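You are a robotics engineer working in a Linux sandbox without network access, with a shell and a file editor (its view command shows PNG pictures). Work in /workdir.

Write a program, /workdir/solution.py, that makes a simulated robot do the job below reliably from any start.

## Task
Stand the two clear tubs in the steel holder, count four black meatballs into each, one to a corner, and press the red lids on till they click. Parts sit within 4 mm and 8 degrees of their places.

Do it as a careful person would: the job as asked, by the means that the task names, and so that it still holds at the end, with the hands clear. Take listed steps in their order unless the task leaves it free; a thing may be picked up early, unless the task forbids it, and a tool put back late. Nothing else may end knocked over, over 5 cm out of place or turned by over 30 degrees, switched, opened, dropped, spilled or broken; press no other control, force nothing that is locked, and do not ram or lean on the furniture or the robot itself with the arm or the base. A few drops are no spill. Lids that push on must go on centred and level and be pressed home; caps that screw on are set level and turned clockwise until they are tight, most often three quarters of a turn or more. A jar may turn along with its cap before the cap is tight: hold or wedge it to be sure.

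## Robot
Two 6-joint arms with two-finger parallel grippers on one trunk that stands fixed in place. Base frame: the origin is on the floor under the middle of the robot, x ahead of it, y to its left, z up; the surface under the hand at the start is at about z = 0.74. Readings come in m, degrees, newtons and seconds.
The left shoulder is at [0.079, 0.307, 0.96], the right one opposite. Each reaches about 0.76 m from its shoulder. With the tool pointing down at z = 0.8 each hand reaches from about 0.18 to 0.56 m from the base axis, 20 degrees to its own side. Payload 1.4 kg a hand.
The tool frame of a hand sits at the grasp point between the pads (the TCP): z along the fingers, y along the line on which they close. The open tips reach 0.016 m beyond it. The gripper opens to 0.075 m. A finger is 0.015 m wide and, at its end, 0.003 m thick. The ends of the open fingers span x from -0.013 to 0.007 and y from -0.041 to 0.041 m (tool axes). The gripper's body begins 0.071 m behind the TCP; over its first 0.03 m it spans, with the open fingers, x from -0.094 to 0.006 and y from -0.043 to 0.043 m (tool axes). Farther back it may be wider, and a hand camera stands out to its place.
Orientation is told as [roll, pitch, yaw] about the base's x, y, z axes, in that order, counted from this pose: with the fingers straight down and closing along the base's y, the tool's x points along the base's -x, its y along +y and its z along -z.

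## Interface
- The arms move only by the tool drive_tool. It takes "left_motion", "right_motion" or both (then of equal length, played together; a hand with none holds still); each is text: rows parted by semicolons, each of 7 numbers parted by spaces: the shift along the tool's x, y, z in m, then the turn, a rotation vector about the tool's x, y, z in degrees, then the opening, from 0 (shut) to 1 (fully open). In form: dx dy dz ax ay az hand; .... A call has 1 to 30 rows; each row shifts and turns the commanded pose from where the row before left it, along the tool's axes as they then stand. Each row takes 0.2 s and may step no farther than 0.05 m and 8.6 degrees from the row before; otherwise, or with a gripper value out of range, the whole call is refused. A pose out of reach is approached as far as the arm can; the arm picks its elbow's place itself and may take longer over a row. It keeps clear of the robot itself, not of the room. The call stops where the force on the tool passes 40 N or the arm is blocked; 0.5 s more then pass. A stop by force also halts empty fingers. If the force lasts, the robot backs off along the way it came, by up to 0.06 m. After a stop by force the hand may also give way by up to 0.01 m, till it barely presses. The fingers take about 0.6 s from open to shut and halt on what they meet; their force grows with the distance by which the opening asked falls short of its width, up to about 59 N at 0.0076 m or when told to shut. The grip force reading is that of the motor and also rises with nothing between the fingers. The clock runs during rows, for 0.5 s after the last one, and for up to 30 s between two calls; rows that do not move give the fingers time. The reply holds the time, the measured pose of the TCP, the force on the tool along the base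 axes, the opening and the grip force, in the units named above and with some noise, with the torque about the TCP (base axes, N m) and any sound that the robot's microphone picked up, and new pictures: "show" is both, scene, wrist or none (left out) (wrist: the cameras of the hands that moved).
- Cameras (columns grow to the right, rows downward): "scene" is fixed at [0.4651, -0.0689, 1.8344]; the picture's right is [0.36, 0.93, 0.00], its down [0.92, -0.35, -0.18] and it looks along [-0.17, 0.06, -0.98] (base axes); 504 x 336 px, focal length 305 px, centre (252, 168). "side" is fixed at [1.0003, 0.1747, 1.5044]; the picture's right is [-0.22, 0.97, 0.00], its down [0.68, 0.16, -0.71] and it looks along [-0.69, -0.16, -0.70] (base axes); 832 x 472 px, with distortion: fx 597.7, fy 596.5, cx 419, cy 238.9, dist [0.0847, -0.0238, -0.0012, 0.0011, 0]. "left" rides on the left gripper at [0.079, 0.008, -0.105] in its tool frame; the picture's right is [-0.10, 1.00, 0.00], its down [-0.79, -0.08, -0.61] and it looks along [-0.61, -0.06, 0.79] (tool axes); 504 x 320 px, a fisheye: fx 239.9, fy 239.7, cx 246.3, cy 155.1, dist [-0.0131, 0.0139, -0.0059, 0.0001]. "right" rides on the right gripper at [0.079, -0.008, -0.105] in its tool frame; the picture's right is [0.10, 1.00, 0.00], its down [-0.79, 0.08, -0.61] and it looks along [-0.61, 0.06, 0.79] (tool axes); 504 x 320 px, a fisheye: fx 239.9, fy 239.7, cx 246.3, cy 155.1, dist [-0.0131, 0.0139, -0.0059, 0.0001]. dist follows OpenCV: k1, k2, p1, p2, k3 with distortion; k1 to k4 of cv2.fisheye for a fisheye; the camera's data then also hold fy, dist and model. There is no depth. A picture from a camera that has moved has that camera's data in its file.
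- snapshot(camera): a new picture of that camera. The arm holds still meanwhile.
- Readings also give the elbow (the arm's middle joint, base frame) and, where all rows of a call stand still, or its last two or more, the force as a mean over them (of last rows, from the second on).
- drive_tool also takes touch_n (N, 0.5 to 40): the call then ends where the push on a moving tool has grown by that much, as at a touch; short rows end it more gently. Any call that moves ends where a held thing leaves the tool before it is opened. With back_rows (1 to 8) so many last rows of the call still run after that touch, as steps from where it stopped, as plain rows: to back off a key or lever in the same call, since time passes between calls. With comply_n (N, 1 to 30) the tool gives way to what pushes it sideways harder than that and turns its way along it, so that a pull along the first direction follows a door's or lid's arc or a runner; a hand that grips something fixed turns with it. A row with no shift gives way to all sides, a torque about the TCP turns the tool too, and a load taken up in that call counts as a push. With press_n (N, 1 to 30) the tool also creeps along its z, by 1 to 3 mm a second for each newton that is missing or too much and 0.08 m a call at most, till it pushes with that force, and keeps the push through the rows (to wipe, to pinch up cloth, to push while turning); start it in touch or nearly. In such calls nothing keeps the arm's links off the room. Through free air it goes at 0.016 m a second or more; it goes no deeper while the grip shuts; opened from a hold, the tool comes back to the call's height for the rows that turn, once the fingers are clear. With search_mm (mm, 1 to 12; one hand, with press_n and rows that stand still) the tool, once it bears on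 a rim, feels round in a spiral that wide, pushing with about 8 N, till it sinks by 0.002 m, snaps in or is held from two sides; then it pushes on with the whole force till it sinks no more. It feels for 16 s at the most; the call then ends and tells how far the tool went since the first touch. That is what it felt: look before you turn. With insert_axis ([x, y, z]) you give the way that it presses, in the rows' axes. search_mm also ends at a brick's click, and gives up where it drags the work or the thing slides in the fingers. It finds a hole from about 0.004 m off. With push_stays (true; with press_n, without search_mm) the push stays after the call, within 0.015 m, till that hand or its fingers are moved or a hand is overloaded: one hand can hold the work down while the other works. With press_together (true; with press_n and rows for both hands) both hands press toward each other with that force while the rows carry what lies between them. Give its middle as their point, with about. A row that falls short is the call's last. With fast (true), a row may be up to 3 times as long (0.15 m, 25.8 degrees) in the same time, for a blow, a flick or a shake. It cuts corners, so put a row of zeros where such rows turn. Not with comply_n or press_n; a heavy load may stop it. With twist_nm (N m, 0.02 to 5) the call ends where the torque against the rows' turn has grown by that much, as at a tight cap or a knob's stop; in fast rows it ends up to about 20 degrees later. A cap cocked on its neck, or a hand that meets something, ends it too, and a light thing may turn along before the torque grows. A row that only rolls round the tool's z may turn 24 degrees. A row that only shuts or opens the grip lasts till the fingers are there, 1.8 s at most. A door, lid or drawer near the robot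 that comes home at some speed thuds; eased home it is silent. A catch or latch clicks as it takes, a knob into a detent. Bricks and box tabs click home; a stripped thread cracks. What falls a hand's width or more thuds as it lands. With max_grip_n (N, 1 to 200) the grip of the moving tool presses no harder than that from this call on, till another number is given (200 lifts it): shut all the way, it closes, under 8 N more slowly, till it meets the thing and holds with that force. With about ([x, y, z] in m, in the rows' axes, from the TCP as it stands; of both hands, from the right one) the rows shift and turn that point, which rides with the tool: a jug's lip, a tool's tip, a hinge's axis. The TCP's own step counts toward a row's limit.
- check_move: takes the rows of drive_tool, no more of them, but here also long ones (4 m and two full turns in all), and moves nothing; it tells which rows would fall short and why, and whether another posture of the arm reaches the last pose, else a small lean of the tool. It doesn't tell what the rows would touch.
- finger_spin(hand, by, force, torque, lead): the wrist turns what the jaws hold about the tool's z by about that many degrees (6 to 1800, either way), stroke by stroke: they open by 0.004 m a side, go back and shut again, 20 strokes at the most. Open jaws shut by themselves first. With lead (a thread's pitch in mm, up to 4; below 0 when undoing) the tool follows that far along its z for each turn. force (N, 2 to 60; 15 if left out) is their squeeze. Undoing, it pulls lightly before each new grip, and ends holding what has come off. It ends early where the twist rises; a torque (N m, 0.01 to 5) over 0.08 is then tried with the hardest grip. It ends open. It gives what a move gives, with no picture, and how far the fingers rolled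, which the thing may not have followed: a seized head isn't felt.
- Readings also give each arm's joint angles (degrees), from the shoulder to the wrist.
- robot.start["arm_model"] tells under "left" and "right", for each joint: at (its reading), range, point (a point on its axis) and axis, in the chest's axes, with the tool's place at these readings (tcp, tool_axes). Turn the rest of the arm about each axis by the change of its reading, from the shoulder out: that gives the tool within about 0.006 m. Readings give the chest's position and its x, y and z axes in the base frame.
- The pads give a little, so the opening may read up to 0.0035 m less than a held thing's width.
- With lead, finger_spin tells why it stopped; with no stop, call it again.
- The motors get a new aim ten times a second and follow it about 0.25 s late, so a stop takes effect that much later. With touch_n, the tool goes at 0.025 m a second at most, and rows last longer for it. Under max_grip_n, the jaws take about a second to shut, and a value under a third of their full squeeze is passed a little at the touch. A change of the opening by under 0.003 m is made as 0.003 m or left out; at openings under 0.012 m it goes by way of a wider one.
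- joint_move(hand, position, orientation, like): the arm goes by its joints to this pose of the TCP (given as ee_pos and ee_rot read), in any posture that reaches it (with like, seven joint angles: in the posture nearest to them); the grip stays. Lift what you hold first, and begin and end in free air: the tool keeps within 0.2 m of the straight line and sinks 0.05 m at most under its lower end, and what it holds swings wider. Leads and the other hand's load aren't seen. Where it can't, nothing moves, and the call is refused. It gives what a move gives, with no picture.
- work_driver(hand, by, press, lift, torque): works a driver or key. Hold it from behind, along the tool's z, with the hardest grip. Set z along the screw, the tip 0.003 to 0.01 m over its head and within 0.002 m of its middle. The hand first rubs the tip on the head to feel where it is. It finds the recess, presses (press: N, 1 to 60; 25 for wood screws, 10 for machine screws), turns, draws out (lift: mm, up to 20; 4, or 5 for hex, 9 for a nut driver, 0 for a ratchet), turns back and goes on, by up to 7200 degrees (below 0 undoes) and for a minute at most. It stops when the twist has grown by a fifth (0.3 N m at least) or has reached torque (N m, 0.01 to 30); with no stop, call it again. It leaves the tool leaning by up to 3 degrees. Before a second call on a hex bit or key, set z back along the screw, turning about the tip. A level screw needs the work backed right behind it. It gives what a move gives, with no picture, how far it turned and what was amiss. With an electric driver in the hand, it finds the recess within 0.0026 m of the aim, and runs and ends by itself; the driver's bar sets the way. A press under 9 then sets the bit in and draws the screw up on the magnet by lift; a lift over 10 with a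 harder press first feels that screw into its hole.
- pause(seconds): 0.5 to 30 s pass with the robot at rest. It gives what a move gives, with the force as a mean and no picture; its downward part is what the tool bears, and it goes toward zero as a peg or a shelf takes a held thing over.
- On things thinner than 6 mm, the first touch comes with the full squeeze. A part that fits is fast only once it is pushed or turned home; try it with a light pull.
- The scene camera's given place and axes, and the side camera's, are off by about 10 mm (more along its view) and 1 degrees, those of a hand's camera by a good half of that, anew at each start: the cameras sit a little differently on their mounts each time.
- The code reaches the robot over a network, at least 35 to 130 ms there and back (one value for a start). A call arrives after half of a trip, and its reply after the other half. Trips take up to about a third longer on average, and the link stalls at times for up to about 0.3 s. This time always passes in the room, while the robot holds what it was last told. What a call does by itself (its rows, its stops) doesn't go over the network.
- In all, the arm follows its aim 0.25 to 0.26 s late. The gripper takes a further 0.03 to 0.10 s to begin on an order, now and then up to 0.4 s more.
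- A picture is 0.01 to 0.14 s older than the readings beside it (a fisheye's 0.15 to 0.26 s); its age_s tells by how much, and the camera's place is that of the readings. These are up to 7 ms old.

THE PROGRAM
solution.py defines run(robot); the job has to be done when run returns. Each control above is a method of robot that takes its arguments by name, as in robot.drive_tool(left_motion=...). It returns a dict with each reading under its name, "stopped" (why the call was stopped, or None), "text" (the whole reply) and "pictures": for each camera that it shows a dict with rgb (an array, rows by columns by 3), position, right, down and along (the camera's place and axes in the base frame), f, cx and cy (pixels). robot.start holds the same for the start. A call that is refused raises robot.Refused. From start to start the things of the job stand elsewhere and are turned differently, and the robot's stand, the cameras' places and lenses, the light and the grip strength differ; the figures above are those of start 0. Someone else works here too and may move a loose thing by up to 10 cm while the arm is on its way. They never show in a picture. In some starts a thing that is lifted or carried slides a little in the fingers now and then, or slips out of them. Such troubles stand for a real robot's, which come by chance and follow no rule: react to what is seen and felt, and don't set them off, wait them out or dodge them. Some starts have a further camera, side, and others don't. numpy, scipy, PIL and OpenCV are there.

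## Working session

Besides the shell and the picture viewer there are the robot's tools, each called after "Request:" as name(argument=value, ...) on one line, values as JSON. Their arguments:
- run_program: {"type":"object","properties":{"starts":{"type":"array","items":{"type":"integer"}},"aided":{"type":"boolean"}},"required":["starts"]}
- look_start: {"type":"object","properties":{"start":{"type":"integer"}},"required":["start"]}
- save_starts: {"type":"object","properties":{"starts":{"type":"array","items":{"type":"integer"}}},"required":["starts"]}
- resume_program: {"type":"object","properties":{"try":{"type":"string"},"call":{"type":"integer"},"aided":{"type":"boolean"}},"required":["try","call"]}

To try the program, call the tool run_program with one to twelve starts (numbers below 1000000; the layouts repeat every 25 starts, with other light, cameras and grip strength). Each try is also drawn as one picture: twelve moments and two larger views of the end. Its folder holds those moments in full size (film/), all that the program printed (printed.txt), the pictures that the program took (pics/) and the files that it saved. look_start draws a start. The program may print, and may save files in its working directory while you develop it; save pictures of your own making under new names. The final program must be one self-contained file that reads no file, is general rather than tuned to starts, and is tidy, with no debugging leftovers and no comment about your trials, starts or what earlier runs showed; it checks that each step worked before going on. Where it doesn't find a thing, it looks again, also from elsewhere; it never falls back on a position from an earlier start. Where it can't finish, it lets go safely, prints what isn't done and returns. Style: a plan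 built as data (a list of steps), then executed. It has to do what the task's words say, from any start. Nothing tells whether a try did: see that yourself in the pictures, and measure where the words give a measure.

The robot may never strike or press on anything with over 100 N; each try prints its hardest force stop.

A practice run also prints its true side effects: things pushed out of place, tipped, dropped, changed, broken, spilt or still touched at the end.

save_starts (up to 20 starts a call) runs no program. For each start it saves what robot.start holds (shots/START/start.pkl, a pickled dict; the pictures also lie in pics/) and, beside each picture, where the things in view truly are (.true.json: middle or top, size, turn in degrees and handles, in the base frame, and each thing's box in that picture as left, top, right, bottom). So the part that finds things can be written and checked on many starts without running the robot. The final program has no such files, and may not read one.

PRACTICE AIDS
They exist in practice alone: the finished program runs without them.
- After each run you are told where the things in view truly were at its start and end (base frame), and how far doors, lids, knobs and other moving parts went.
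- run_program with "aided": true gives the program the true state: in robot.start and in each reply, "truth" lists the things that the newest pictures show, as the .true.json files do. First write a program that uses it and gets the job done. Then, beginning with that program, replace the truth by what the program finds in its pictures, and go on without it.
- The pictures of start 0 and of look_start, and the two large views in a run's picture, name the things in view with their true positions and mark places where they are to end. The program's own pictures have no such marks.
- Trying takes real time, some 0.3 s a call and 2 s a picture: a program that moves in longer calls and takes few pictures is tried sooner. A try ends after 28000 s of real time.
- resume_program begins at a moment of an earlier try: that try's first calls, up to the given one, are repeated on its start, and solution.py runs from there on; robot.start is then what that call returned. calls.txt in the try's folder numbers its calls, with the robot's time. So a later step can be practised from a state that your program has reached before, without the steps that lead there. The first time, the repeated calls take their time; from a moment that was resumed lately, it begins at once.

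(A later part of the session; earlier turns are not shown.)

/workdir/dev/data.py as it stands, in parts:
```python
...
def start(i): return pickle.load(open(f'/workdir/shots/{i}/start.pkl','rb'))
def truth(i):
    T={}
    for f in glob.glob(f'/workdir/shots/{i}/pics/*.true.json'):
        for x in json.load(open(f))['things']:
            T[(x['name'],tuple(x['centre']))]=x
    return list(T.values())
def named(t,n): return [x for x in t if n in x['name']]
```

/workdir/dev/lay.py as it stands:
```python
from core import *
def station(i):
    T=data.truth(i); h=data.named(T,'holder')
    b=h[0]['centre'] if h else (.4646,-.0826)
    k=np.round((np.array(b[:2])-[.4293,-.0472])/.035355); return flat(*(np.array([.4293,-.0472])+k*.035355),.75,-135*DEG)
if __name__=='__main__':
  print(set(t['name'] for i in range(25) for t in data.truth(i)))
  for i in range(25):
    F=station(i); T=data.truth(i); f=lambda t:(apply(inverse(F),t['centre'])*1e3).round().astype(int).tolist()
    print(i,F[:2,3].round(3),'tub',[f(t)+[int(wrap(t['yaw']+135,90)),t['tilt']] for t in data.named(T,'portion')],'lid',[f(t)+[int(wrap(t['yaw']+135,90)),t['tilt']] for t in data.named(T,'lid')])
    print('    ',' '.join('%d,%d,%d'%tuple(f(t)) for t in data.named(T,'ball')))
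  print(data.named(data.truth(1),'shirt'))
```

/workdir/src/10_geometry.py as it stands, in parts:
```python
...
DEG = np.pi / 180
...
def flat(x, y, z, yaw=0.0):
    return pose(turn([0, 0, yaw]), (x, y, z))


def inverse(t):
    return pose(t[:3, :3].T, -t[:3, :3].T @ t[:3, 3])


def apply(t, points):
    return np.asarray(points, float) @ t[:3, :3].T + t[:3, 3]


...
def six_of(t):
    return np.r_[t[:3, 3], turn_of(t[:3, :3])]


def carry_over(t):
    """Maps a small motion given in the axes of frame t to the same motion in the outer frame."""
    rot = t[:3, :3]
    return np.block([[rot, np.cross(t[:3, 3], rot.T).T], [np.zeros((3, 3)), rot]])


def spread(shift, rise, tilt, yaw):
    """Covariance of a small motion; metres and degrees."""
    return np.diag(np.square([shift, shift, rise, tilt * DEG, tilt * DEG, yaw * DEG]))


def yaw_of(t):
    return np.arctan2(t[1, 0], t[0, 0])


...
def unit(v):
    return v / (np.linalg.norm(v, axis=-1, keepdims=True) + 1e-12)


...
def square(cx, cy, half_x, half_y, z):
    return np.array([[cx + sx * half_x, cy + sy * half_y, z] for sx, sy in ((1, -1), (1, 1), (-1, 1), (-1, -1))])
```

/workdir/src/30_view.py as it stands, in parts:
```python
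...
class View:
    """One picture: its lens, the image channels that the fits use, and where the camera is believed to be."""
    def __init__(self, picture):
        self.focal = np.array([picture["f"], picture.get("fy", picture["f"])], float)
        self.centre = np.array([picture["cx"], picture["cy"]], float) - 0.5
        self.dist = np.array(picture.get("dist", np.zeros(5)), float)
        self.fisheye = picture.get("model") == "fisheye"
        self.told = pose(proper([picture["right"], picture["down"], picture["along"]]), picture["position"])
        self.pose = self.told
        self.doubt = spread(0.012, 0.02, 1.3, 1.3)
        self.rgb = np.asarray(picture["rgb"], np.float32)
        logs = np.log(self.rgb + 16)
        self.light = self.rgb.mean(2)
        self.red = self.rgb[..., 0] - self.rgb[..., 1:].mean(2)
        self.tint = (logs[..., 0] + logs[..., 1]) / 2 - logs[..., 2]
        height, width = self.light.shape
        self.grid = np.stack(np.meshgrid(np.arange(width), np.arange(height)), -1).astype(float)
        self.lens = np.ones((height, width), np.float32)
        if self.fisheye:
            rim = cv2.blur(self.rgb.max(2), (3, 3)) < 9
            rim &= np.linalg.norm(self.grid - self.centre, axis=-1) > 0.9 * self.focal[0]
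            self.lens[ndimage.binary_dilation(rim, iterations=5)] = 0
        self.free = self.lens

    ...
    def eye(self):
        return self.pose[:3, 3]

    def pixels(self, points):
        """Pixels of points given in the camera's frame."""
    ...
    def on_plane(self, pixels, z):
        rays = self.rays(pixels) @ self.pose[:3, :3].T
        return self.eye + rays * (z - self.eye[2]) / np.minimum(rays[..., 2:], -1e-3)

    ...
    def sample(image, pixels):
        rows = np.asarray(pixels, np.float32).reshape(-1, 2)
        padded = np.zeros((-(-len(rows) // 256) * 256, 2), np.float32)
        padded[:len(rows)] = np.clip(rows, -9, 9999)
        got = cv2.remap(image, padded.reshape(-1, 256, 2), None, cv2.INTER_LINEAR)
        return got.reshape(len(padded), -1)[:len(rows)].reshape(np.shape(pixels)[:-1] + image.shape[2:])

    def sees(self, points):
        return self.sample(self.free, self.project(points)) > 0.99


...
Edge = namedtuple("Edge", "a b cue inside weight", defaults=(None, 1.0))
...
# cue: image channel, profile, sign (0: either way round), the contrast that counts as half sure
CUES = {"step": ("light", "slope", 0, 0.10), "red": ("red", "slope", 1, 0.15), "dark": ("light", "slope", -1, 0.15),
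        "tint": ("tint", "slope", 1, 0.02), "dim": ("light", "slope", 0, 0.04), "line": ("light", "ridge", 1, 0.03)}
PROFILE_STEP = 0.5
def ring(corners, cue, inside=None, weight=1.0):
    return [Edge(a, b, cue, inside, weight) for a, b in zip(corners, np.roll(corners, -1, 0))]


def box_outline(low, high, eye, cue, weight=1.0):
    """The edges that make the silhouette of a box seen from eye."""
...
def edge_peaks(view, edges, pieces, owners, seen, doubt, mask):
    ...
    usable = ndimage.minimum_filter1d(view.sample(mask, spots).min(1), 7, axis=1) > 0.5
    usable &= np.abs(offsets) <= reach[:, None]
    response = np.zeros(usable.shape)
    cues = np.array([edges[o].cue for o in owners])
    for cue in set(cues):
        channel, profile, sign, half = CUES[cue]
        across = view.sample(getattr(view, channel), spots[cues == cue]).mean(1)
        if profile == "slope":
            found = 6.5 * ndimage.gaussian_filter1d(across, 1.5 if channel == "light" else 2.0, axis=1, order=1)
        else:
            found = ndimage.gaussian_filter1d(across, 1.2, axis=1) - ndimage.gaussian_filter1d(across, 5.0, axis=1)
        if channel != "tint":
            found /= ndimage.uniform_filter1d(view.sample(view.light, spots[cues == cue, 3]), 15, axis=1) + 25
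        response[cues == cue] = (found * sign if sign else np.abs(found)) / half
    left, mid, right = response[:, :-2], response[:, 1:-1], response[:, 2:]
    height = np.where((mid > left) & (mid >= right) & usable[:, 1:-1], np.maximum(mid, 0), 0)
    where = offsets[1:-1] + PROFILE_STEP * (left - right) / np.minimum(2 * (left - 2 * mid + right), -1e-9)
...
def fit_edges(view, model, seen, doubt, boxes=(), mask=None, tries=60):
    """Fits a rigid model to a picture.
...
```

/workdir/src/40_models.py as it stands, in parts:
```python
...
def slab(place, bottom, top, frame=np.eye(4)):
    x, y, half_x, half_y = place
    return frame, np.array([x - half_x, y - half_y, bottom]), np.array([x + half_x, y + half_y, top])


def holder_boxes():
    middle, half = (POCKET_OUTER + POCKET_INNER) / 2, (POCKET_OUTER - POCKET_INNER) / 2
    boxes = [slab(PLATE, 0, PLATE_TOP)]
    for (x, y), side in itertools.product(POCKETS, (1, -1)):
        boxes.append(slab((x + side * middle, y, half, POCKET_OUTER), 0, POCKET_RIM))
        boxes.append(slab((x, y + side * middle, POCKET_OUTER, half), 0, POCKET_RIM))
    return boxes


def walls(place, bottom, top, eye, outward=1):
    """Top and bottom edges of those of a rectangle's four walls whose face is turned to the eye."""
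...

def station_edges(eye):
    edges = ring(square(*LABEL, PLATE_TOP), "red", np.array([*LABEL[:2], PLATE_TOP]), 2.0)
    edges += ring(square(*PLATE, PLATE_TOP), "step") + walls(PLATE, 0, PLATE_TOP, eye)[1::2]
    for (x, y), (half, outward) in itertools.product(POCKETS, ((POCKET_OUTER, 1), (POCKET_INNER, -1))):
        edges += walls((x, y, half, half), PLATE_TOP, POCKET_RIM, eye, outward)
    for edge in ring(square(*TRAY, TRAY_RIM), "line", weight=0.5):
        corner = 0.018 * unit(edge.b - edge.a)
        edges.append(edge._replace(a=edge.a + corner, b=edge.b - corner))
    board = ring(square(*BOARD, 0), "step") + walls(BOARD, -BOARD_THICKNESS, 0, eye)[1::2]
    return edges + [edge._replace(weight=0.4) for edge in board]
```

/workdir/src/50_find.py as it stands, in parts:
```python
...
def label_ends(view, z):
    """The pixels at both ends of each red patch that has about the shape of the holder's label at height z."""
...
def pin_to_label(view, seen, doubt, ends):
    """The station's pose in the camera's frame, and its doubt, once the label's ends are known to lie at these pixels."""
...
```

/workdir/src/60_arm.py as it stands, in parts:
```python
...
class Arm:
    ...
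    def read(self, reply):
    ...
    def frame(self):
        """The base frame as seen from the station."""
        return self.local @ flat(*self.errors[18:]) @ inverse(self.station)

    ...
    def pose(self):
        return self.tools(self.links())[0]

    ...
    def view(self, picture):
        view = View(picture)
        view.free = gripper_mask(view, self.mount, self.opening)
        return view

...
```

```bash
cd /workdir; cat > src/20_sizes.py <<'E'
# ---------------------------------------------------------------- sizes of the things, in metres
# The station frame lies on the board under the middle of the holder as it is first seen: x along the holder,
# y from its label to the tray. Rectangles are given as middle x, y and half sizes.

TABLE_HEIGHT = 0.74
BOARD_THICKNESS = 0.010
BOARD = (0.0405, 0.0075, 0.170, 0.190)
TRAY = (-0.0104, 0.1335, 0.1135, 0.0576)
TRAY_RIM, TRAY_WALL, TRAY_FLOOR = 0.0163, 0.007, 0.001
PLATE = (0.0, 0.0, 0.095, 0.0525)
PLATE_TOP = 0.0076
LABEL = (0.0, -0.0423, 0.0451, 0.0075)
POCKETS = ((-0.0485, 0.0082), (0.0485, 0.0082))
POCKET_OUTER, POCKET_INNER, POCKET_RIM = 0.038, 0.036, 0.018
WORK_RANGE = 0.36                               # how far from the middle of the board things are looked for

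# A tub's and a lid's frame lies in the middle of its underside, a ball's in its centre.
TUB_HALF, TUB_HEIGHT, TUB_WALL, TUB_RIB = 0.0338, 0.0336, 0.0016, 0.0038
LID_HALF, LID_PLATE, LID_HEIGHT, KNOB_RADIUS = 0.036, 0.0088, 0.0247, 0.011
BALL_RADIUS, BALL_REST = 0.0137, 0.013
CORNERS = tuple((sx * 0.016, sy * 0.016) for sx, sy in ((-1, 1), (1, -1), (-1, -1), (1, 1)))

# A finger's outline in tool axes, y counted outward from its pad: front edge from the tip up, then the back edge.
FINGER_FRONT = np.array([[6.0, 2.3, 16.0], [6.1, 7.3, -12.0], [6.0, 23.6, -50.9], [6.0, 25.5, -64.0]]) / 1000
FINGER_BACK = np.array([[-5.6, 0.0, 16.0], [-56.2, 2.3, -42.5]]) / 1000
RACK = np.array([[7.6, -33.0, -64.6], [8.1, -11.5, -64.7]]) / 1000
FULL_OPENING = 0.075
SHELF = (0.05, 0.0, 0.125, 0.43), 0.81, 0.872   # the beam that carries the arms, in the base frame


E
python - <<'E'
import re
s=open('/workdir/src/30_view.py').read()
s=s.replace("""        self.light = self.rgb.mean(2)
""","""        self.light, self.value = self.rgb.mean(2), self.rgb.max(2)
""").replace("cv2.blur(self.rgb.max(2), (3, 3))","cv2.blur(self.value, (3, 3))")
s=s.replace('''"dark": ("light", "slope", -1, 0.15),
        "tint": ("tint", "slope", 1, 0.02), "dim": ("light", "slope", 0, 0.04), "line": ("light", "ridge", 1, 0.03)}''','''"dark": ("value", "slope", -1, 0.15),
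        "tint": ("tint", "slope", 1, 0.02), "dim": ("light", "slope", 0, 0.04), "line": ("light", "ridge", 1, 0.03),
        "rib": ("tint", "ridge", 1, 0.008)}''').replace('1.5 if channel == "light" else 2.0','1.5 if channel in ("light", "value") else 2.0')
open('/workdir/src/30_view.py','w').write(s)
s=open('/workdir/src/40_models.py').read()
i=s.index('def station_edges')
s=s[:i]+'''def moved(edges, frame):
    return [e._replace(a=apply(frame, e.a), b=apply(frame, e.b), inside=None if e.inside is None else apply(frame, e.inside))
            for e in edges]


def holder_edges(eye):
    edges = ring(square(*LABEL, PLATE_TOP), "red", np.array([*LABEL[:2], PLATE_TOP]), 2.0)
    edges += ring(square(*PLATE, PLATE_TOP), "step") + walls(PLATE, 0, PLATE_TOP, eye)[1::2]
    for (x, y), (half, outward) in itertools.product(POCKETS, ((POCKET_OUTER, 1), (POCKET_INNER, -1))):
        edges += walls((x, y, half, half), PLATE_TOP, POCKET_RIM, eye, outward)
    return edges


def station_edges(eye, holder=np.eye(4)):
    edges = moved(holder_edges(apply(inverse(holder), eye)), holder)
    for edge in ring(square(*TRAY, TRAY_RIM), "line", weight=0.5):
        corner = 0.018 * unit(edge.b - edge.a)
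        edges.append(edge._replace(a=edge.a + corner, b=edge.b - corner))
    board = ring(square(*BOARD, 0), "step") + walls(BOARD, -BOARD_THICKNESS, 0, eye)[1::2]
    return edges + [edge._replace(weight=0.4) for edge in board]


def tub_edges(eye):
    """Each wall shows as a yellowish band between its top and bottom edge, the ribs as lines."""
    edges, inner = [], TUB_HALF - TUB_WALL
    for quarter in range(4):
        side = flat(0, 0, 0, quarter * np.pi / 2)
        middle = np.array([TUB_HALF, 0, TUB_HEIGHT / 2])
        facing = unit(apply(inverse(side), eye) - middle)[0]
        lines = ((TUB_HALF, 0), (inner, TUB_HEIGHT)) if facing > 0 else ((TUB_HALF, TUB_HEIGHT), (inner, 0.001))
        for x, z in lines if abs(facing) > 0.1 else ():
            a, b = np.array([x, -x, z]), np.array([x, x, z])
            edges += moved([Edge(a, b, "tint", middle), Edge(a, b, "dim", None, 0.5)], side)
        if abs(facing) <= 0.1:
            edges += moved([Edge(middle + [0, -0.03, 0], middle + [0, 0.03, 0], "rib")], side)
        if quarter < 2:
            edges += moved([Edge(np.array([-0.03, 0, TUB_RIB]), np.array([0.03, 0, TUB_RIB]), "rib")], side)
    outline = box_outline([-TUB_HALF, -TUB_HALF, 0], [TUB_HALF, TUB_HALF, TUB_HEIGHT], eye, "tint")
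    return edges + [edge for edge in outline if edge.a[2] != edge.b[2]]


def lid_edges(eye):
    return box_outline([-LID_HALF, -LID_HALF, 0], [LID_HALF, LID_HALF, LID_PLATE], eye, "red")


def across(ways):
    """Two unit vectors square to each of these directions."""
    first = unit(np.cross(ways, [0.6, 0.8, 0.01]))
    return first, np.cross(unit(ways), first)


def ball_edges(eye):
    first, second = across(eye)
    angles = np.arange(10)[:, None] * np.pi / 5
    return ring(1.04 * BALL_RADIUS * (np.cos(angles) * first + np.sin(angles) * second), "dark", np.zeros(3))


EDGES = {"tub": tub_edges, "lid": lid_edges, "ball": ball_edges}


'''
s=s.replace('''def holder_boxes():
    middle, half = (POCKET_OUTER + POCKET_INNER) / 2, (POCKET_OUTER - POCKET_INNER) / 2
    boxes = [slab(PLATE, 0, PLATE_TOP)]
    for (x, y), side in itertools.product(POCKETS, (1, -1)):
        boxes.append(slab((x + side * middle, y, half, POCKET_OUTER), 0, POCKET_RIM))
        boxes.append(slab((x, y + side * middle, POCKET_OUTER, half), 0, POCKET_RIM))
    return boxes
''','''def fence(place, thickness, top, frame=np.eye(4)):
    """The four walls just inside a rectangle, as boxes."""
    x, y, half_x, half_y = place
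    half = thickness / 2
    return [slab(wall, 0, top, frame) for side in (1, -1)
            for wall in ((x + side * (half_x - half), y, half, half_y), (x, y + side * (half_y - half), half_x, half))]


def holder_boxes(frame=np.eye(4)):
    boxes = [slab(PLATE, 0, PLATE_TOP, frame)]
    for x, y in POCKETS:
        boxes += fence((x, y, POCKET_OUTER, POCKET_OUTER), POCKET_OUTER - POCKET_INNER, POCKET_RIM, frame)
    return boxes
''')
open('/workdir/src/40_models.py','w').write(s)
E
cat >> src/50_find.py <<'E'
def mount_doubt(view):
    """How far off the station may be, as a small motion of its frame, for a fixed camera that is only roughly placed."""
    about = carry_over(view.pose)
    return about @ np.diag(np.square([0.008, 0.008, 0.02, 1.1 * DEG, 1.1 * DEG, 1.1 * DEG])) @ about.T


def find_station(view):
    """The station's pose in the base frame and the fit that shows it, from a view whose pose is in the base frame."""
    top, best = TABLE_HEIGHT + BOARD_THICKNESS, (None, None)
    for ends in label_ends(view, top + PLATE_TOP):
        for pair in (ends, ends[::-1]):
            first, second = view.on_plane(pair, top + PLATE_TOP)
            guess = flat(*(first + second)[:2] / 2, top, np.arctan2(*(first - second)[1::-1])) @ flat(0, -LABEL[1], 0)
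            back = carry_over(inverse(guess))
            doubt = back @ mount_doubt(view) @ back.T + spread(0.008, 0.001, 0.1, 5)
            seen, doubt, _ = pin_to_label(view, inverse(view.pose) @ guess, doubt, pair)
            fit = fit_edges(view, station_edges, seen, doubt, holder_boxes(), tries=150)
            if fit.count > 30 and fit.support > max(0.55, best[1].support if best[1] else 0):
                found = view.pose @ fit.pose
                best = flat(*view.on_plane(view.pixels(fit.pose[:3, 3]), top), yaw_of(found)), fit
    return best


def outside(place, points):
    """How far points lie outside a rectangle; below 0 inside."""
    over = np.abs(np.asarray(points)[..., :2] - place[:2]) - place[2:]
    return np.linalg.norm(np.maximum(over, 0), axis=-1) + np.minimum(over.max(-1), 0)


def ground(points, overhang=0.0):
    """The height of what lies under these points: tray, board or table."""
    level = np.where(outside(TRAY, points) < 0, TRAY_FLOOR, 0.0)
    return np.where(outside(BOARD, points) < overhang, level, -BOARD_THICKNESS)


def field(step, yaw=0.0, z=0.0):
    """A square grid of points round the middle of the board; the first index runs along its own x."""
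    ticks = np.arange(-WORK_RANGE, WORK_RANGE, step)
    return apply(flat(*BOARD[:2], z, yaw), np.stack(np.meshgrid(ticks, ticks, [0], indexing="ij"), -1)[:, :, 0])


def peaks(score, least):
    return np.argwhere((score == ndimage.maximum_filter(score, 5)) & (score > least))


def thin_out(found, distance):
    """The best of (score, pose) pairs, no two of them nearer than distance."""
    kept = []
    for score, where in sorted(found, key=lambda pair: -pair[0]):
        if all(np.linalg.norm(where[:2, 3] - other[:2, 3]) > distance for _, other in kept):
            kept.append((score, where))
    return kept


def ball_score(view, centres, gap=0.27):
    """How well a dark, colourless disc of a ball's size shows at each of these points, up to 1."""
    local = apply(inverse(view.pose), centres)
    middle = view.pixels(local)[..., None, :]
    first, second = (view.pixels(local + BALL_RADIUS * way)[..., None, :] - middle for way in across(local))
    angles = np.arange(14)[:, None] * np.pi / 7
    spokes = np.cos(angles) * first + np.sin(angles) * second
    shade = np.log(cv2.GaussianBlur(view.value, (0, 0), 0.6) + 8)
    core, inner, outer = (view.sample(shade, middle + share * spokes) for share in (0.4, 1 - gap, 1 + gap))
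    clear = view.sample(view.free, middle + (1 + gap) * spokes) > 0.99
    contrast = np.tanh((outer - np.maximum(inner, np.median(core, -1)[..., None])) / 0.35)
    redness = view.sample(view.red / (view.light + 15), middle + 0.4 * spokes).mean(-1)
    return (contrast * clear).sum(-1) / np.maximum(clear.sum(-1), 10) - np.maximum(redness - 0.2, 0)


def find_balls(view, near=None, within=0.05):
    """(score, pose) of what looks like a ball lying on the tray, the board or the table."""
    spots = field(0.003)
    spots[..., 2] = ground(spots, 0.006) + BALL_REST
    wanted = view.sees(spots)
    if near is not None:
        wanted &= np.linalg.norm(spots[..., :2] - near[:2], axis=-1) < within
    score, found = np.zeros(wanted.shape), []
    score[wanted] = ball_score(view, spots[wanted]) if wanted.any() else 0
    fine = np.stack(np.meshgrid(*[np.arange(-3, 3.1, 0.5) / 1000] * 2, [0]), -1).reshape(-1, 3)
    for i, j in peaks(score, 0.4):
        scores = ball_score(view, spots[i, j] + fine)
        share = np.exp((scores - scores.max()) / 0.03)
        found.append((scores.max(), pose(None, spots[i, j] + share @ fine / share.sum())))
    return thin_out(found, 0.02)


E
cat > dev/t_find.py <<'E'
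from core import *
from lay import station
import time
out=[]
for i in range(25):
    S=data.start(i); F=station(i); T=data.truth(i)
    for c in('scene','side'):
        v=View(S['pictures'][c]); t0=time.time(); G,fit=find_station(v)
        if G is None: print(i,c,'no station'); continue
        v.pose=inverse(fit.pose); t1=time.time()
        B=find_balls(v); tb=np.array([apply(inverse(F),t['centre']) for t in data.named(T,'ball')])
        d=[np.linalg.norm(tb[:,:2]-b[:2,3],axis=1).min()*1e3 for s,b in B]
        print(i,c,(six_of(inverse(F)@G)*U)[[0,1,5]].round(),'%.2f'%fit.support,'| hit',sum(x<8 for x in d),'min %.2f'%min(s for (s,b),x in zip(B,d) if x<8),'err %.1f'%max(x for x in d if x<8),'false',[(round(float(s),2),*(b[:2,3]*1e3).round().astype(int).tolist()) for (s,b),x in zip(B,d) if x>=8][:3])
E
cd dev; OMP_NUM_THREADS=1 python t_find.py
```

```text
0 scene [-7. 24.  0.] 0.76 | hit 8 min 0.80 err 2.1 false [(0.63, 200, -219), (0.51, 75, -215), (0.51, 35, -214)]
0 side [-7.  3.  0.] 0.84 | hit 8 min 0.59 err 6.9 false [(0.73, -97, -211), (0.71, -176, -211), (0.63, -130, -211)]
1 scene [ -3. -18.  -1.] 0.78 | hit 8 min 0.55 err 3.7 false [(0.8, -17, -239), (0.75, 50, -198), (0.73, 214, -46)]
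1 side [5. 9. 0.] 0.84 | hit 7 min 0.84 err 3.3 false [(0.9, 201, -212), (0.65, 26, -211), (0.59, -101, 90)]
2 scene [-11.  33.   0.] 0.77 | hit 7 min 0.72 err 2.1 false [(0.87, 396, 136), (0.75, 142, -280), (0.72, 242, 24)]
2 side [11.  8. -0.] 0.84 | hit 7 min 0.66 err 4.0 false [(0.76, 283, -164), (0.75, -102, 100), (0.68, -163, -218)]
3 scene [11. -8. -1.] 0.89 | hit 8 min 0.77 err 3.3 false [(0.78, 298, 166), (0.56, -32, 65), (0.56, 299, 257)]
3 side [ 6.  1. -0.] 0.84 | hit 6 min 0.56 err 5.2 false [(0.68, 38, -211), (0.67, 125, -294), (0.6, -95, -209)]
4 scene [ 6. 28.  0.] 0.84 | hit 8 min 0.65 err 2.5 false [(0.65, 317, 169), (0.61, -43, -215), (0.51, -113, -316)]
4 side [6. 0. 0.] 0.77 | hit 6 min 0.61 err 7.7 false [(0.71, -101, 141), (0.63, 121, -191), (0.57, -43, -219)]
5 scene [-10. -11.  -1.] 0.80 | hit 8 min 0.70 err 3.2 false [(0.77, 152, -233), (0.6, 167, -192), (0.6, 307, 208)]
5 side [-3. -2.  0.] 0.75 | hit 5 min 0.65 err 7.8 false [(0.73, -104, 146), (0.64, 10, 89), (0.51, -152, -221)]
6 scene [-1.  9. -1.] 0.73 | hit 8 min 0.45 err 3.7 false [(0.8, 3, -257), (0.74, 109, -316), (0.65, -91, -185)]
6 side [ -6. -12.  -1.] 0.80 | hit 8 min 0.76 err 6.3 false [(0.74, 70, -320), (0.67, -53, 201), (0.62, 187, -208)]
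7 scene [-1.  2.  0.] 0.79 | hit 8 min 0.63 err 1.4 false [(0.72, -110, -213), (0.61, 335, 137), (0.5, 32, -229)]
7 side [-2.  4.  0.] 0.86 | hit 7 min 0.54 err 5.0 false [(0.63, -248, -211), (0.63, -130, -213), (0.62, 212, -304)]
8 scene [-11.  27.   0.] 0.78 | hit 8 min 0.65 err 2.8 false [(0.64, -51, -341), (0.64, 242, -92), (0.62, 82, -215)]
8 side [ 5.  4. -0.] 0.79 | hit 5 min 0.59 err 6.4 false [(0.7, -103, 155), (0.69, -317, -216), (0.58, -100, -212)]
9 scene [6. 6. 0.] 0.80 | hit 7 min 0.84 err 2.5 false [(0.81, 29, -247), (0.75, 370, 61), (0.74, -98, -185)]
9 side [11. -3.  0.] 0.83 | hit 6 min 0.51 err 3.7 false [(0.66, 188, -215), (0.63, -35, -212), (0.6, -46, 90)]
10 scene [24. -1. -0.] 0.83 | hit 8 min 0.73 err 2.9 false [(0.72, 251, -37), (0.69, 209, -215), (0.66, 389, -310)]
10 side [2. 8. 0.] 0.80 | hit 2 min 0.66 err 7.9 false [(0.97, -13, -189), (0.91, -103, -293), (0.88, -71, 167)]
11 scene [14. -1. -0.] 0.83 | hit 8 min 0.77 err 2.9 false [(0.67, 141, -346), (0.62, 375, -85), (0.58, 73, -319)]
11 side [-4. 15.  0.] 0.79 | hit 8 min 0.44 err 5.4 false [(0.68, 220, -230), (0.67, -182, -217), (0.6, 188, -193)]
12 scene [ 8.  9. -1.] 0.84 | hit 8 min 0.48 err 3.0 false [(0.86, 263, -333), (0.72, -86, -215), (0.69, 287, -331)]
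12 side no station
13 scene [-6. -8. -0.] 0.82 | hit 8 min 0.74 err 2.5 false [(0.73, 323, -212), (0.66, 132, -212), (0.57, 111, 155)]
13 side [ 5. -1. -0.] 0.84 | hit 8 min 0.74 err 3.3 false [(0.59, -130, 151), (0.59, 103, 115), (0.54, 258, -182)]
14 scene [-19.  -3.   0.] 0.82 | hit 8 min 0.75 err 2.0 false [(0.63, 86, -215), (0.61, 184, -191), (0.6, 365, -69)]
14 side [  2. -10.  -1.] 0.85 | hit 8 min 0.79 err 5.4 false [(0.69, 395, -233), (0.58, 32, -211), (0.58, 355, -229)]
15 scene no station
15 side [-17.  -4.  -0.] 0.81 | hit 5 min 0.76 err 5.6 false [(0.82, -79, 205), (0.81, -52, 92), (0.71, -134, 21)]
16 scene [19.  5. -1.] 0.83 | hit 8 min 0.78 err 3.4 false [(0.74, -322, -239), (0.7, -130, -156), (0.7, -260, -137)]
16 side [-2.  2. -1.] 0.81 | hit 6 min 0.61 err 6.2 false [(0.8, -103, 97), (0.72, -81, 157), (0.61, -136, 158)]
17 scene [-6.  6. -0.] 0.83 | hit 8 min 0.60 err 6.4 false [(0.66, 97, -338), (0.63, 26, -215), (0.59, 245, -310)]
17 side no station
18 scene [-1. -6.  1.] 0.87 | hit 8 min 0.76 err 3.6 false [(0.79, 263, 134), (0.63, 254, -16), (0.62, 248, 205)]
18 side [-1.  5.  1.] 0.85 | hit 8 min 0.76 err 5.3 false [(0.83, 274, 340), (0.74, -260, -233), (0.7, 233, 194)]
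19 scene [ 43. -16.  -0.] 0.80 | hit 8 min 0.85 err 2.7 false [(0.71, -101, -208), (0.59, 250, 83), (0.59, -60, -178)]
19 side [ 8. -2. -0.] 0.84 | hit 6 min 0.65 err 6.3 false [(0.78, 215, -209), (0.64, -97, 165), (0.6, -62, 89)]
20 scene [ 13. -18.  -0.] 0.86 | hit 8 min 0.48 err 3.3 false [(0.7, -46, -243), (0.64, -141, -176), (0.64, -301, -298)]
20 side [11.  9.  0.] 0.82 | hit 8 min 0.73 err 4.1 false [(0.63, 72, -299), (0.6, -103, -216), (0.57, 308, -351)]
21 scene [-5.  2.  1.] 0.75 | hit 8 min 0.70 err 3.0 false [(0.75, 13, -349), (0.75, 184, 85), (0.75, 281, -27)]
21 side [7. 1. 0.] 0.81 | hit 4 min 0.61 err 6.4 false [(0.6, 55, 155), (0.58, -104, 110), (0.58, 140, -185)]
22 scene [-3.  9.  1.] 0.83 | hit 8 min 0.77 err 3.8 false [(0.66, 126, -284), (0.59, 106, 94), (0.59, 119, -214)]
22 side [ 0.  6. -0.] 0.83 | hit 6 min 0.71 err 3.5 false [(0.84, -27, 163), (0.61, 109, 103), (0.59, -206, 43)]
23 scene [ 16. -14.  -0.] 0.83 | hit 7 min 0.83 err 2.0 false [(0.66, -26, -215), (0.64, 125, -243), (0.58, 299, -235)]
23 side [-29. -10.   0.] 0.80 | hit 5 min 0.80 err 5.5 false [(0.69, 61, 177), (0.68, -14, 87), (0.64, -71, 131)]
24 scene [-1.  1.  0.] 0.80 | hit 8 min 0.72 err 2.9 false [(0.6, 233, 215), (0.6, -84, -203), (0.57, 107, 136)]
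24 side [ 7. -6. -1.] 0.85 | hit 7 min 0.66 err 4.1 false [(0.6, -134, 158), (0.59, 216, -71), (0.55, -135, 100)]
```

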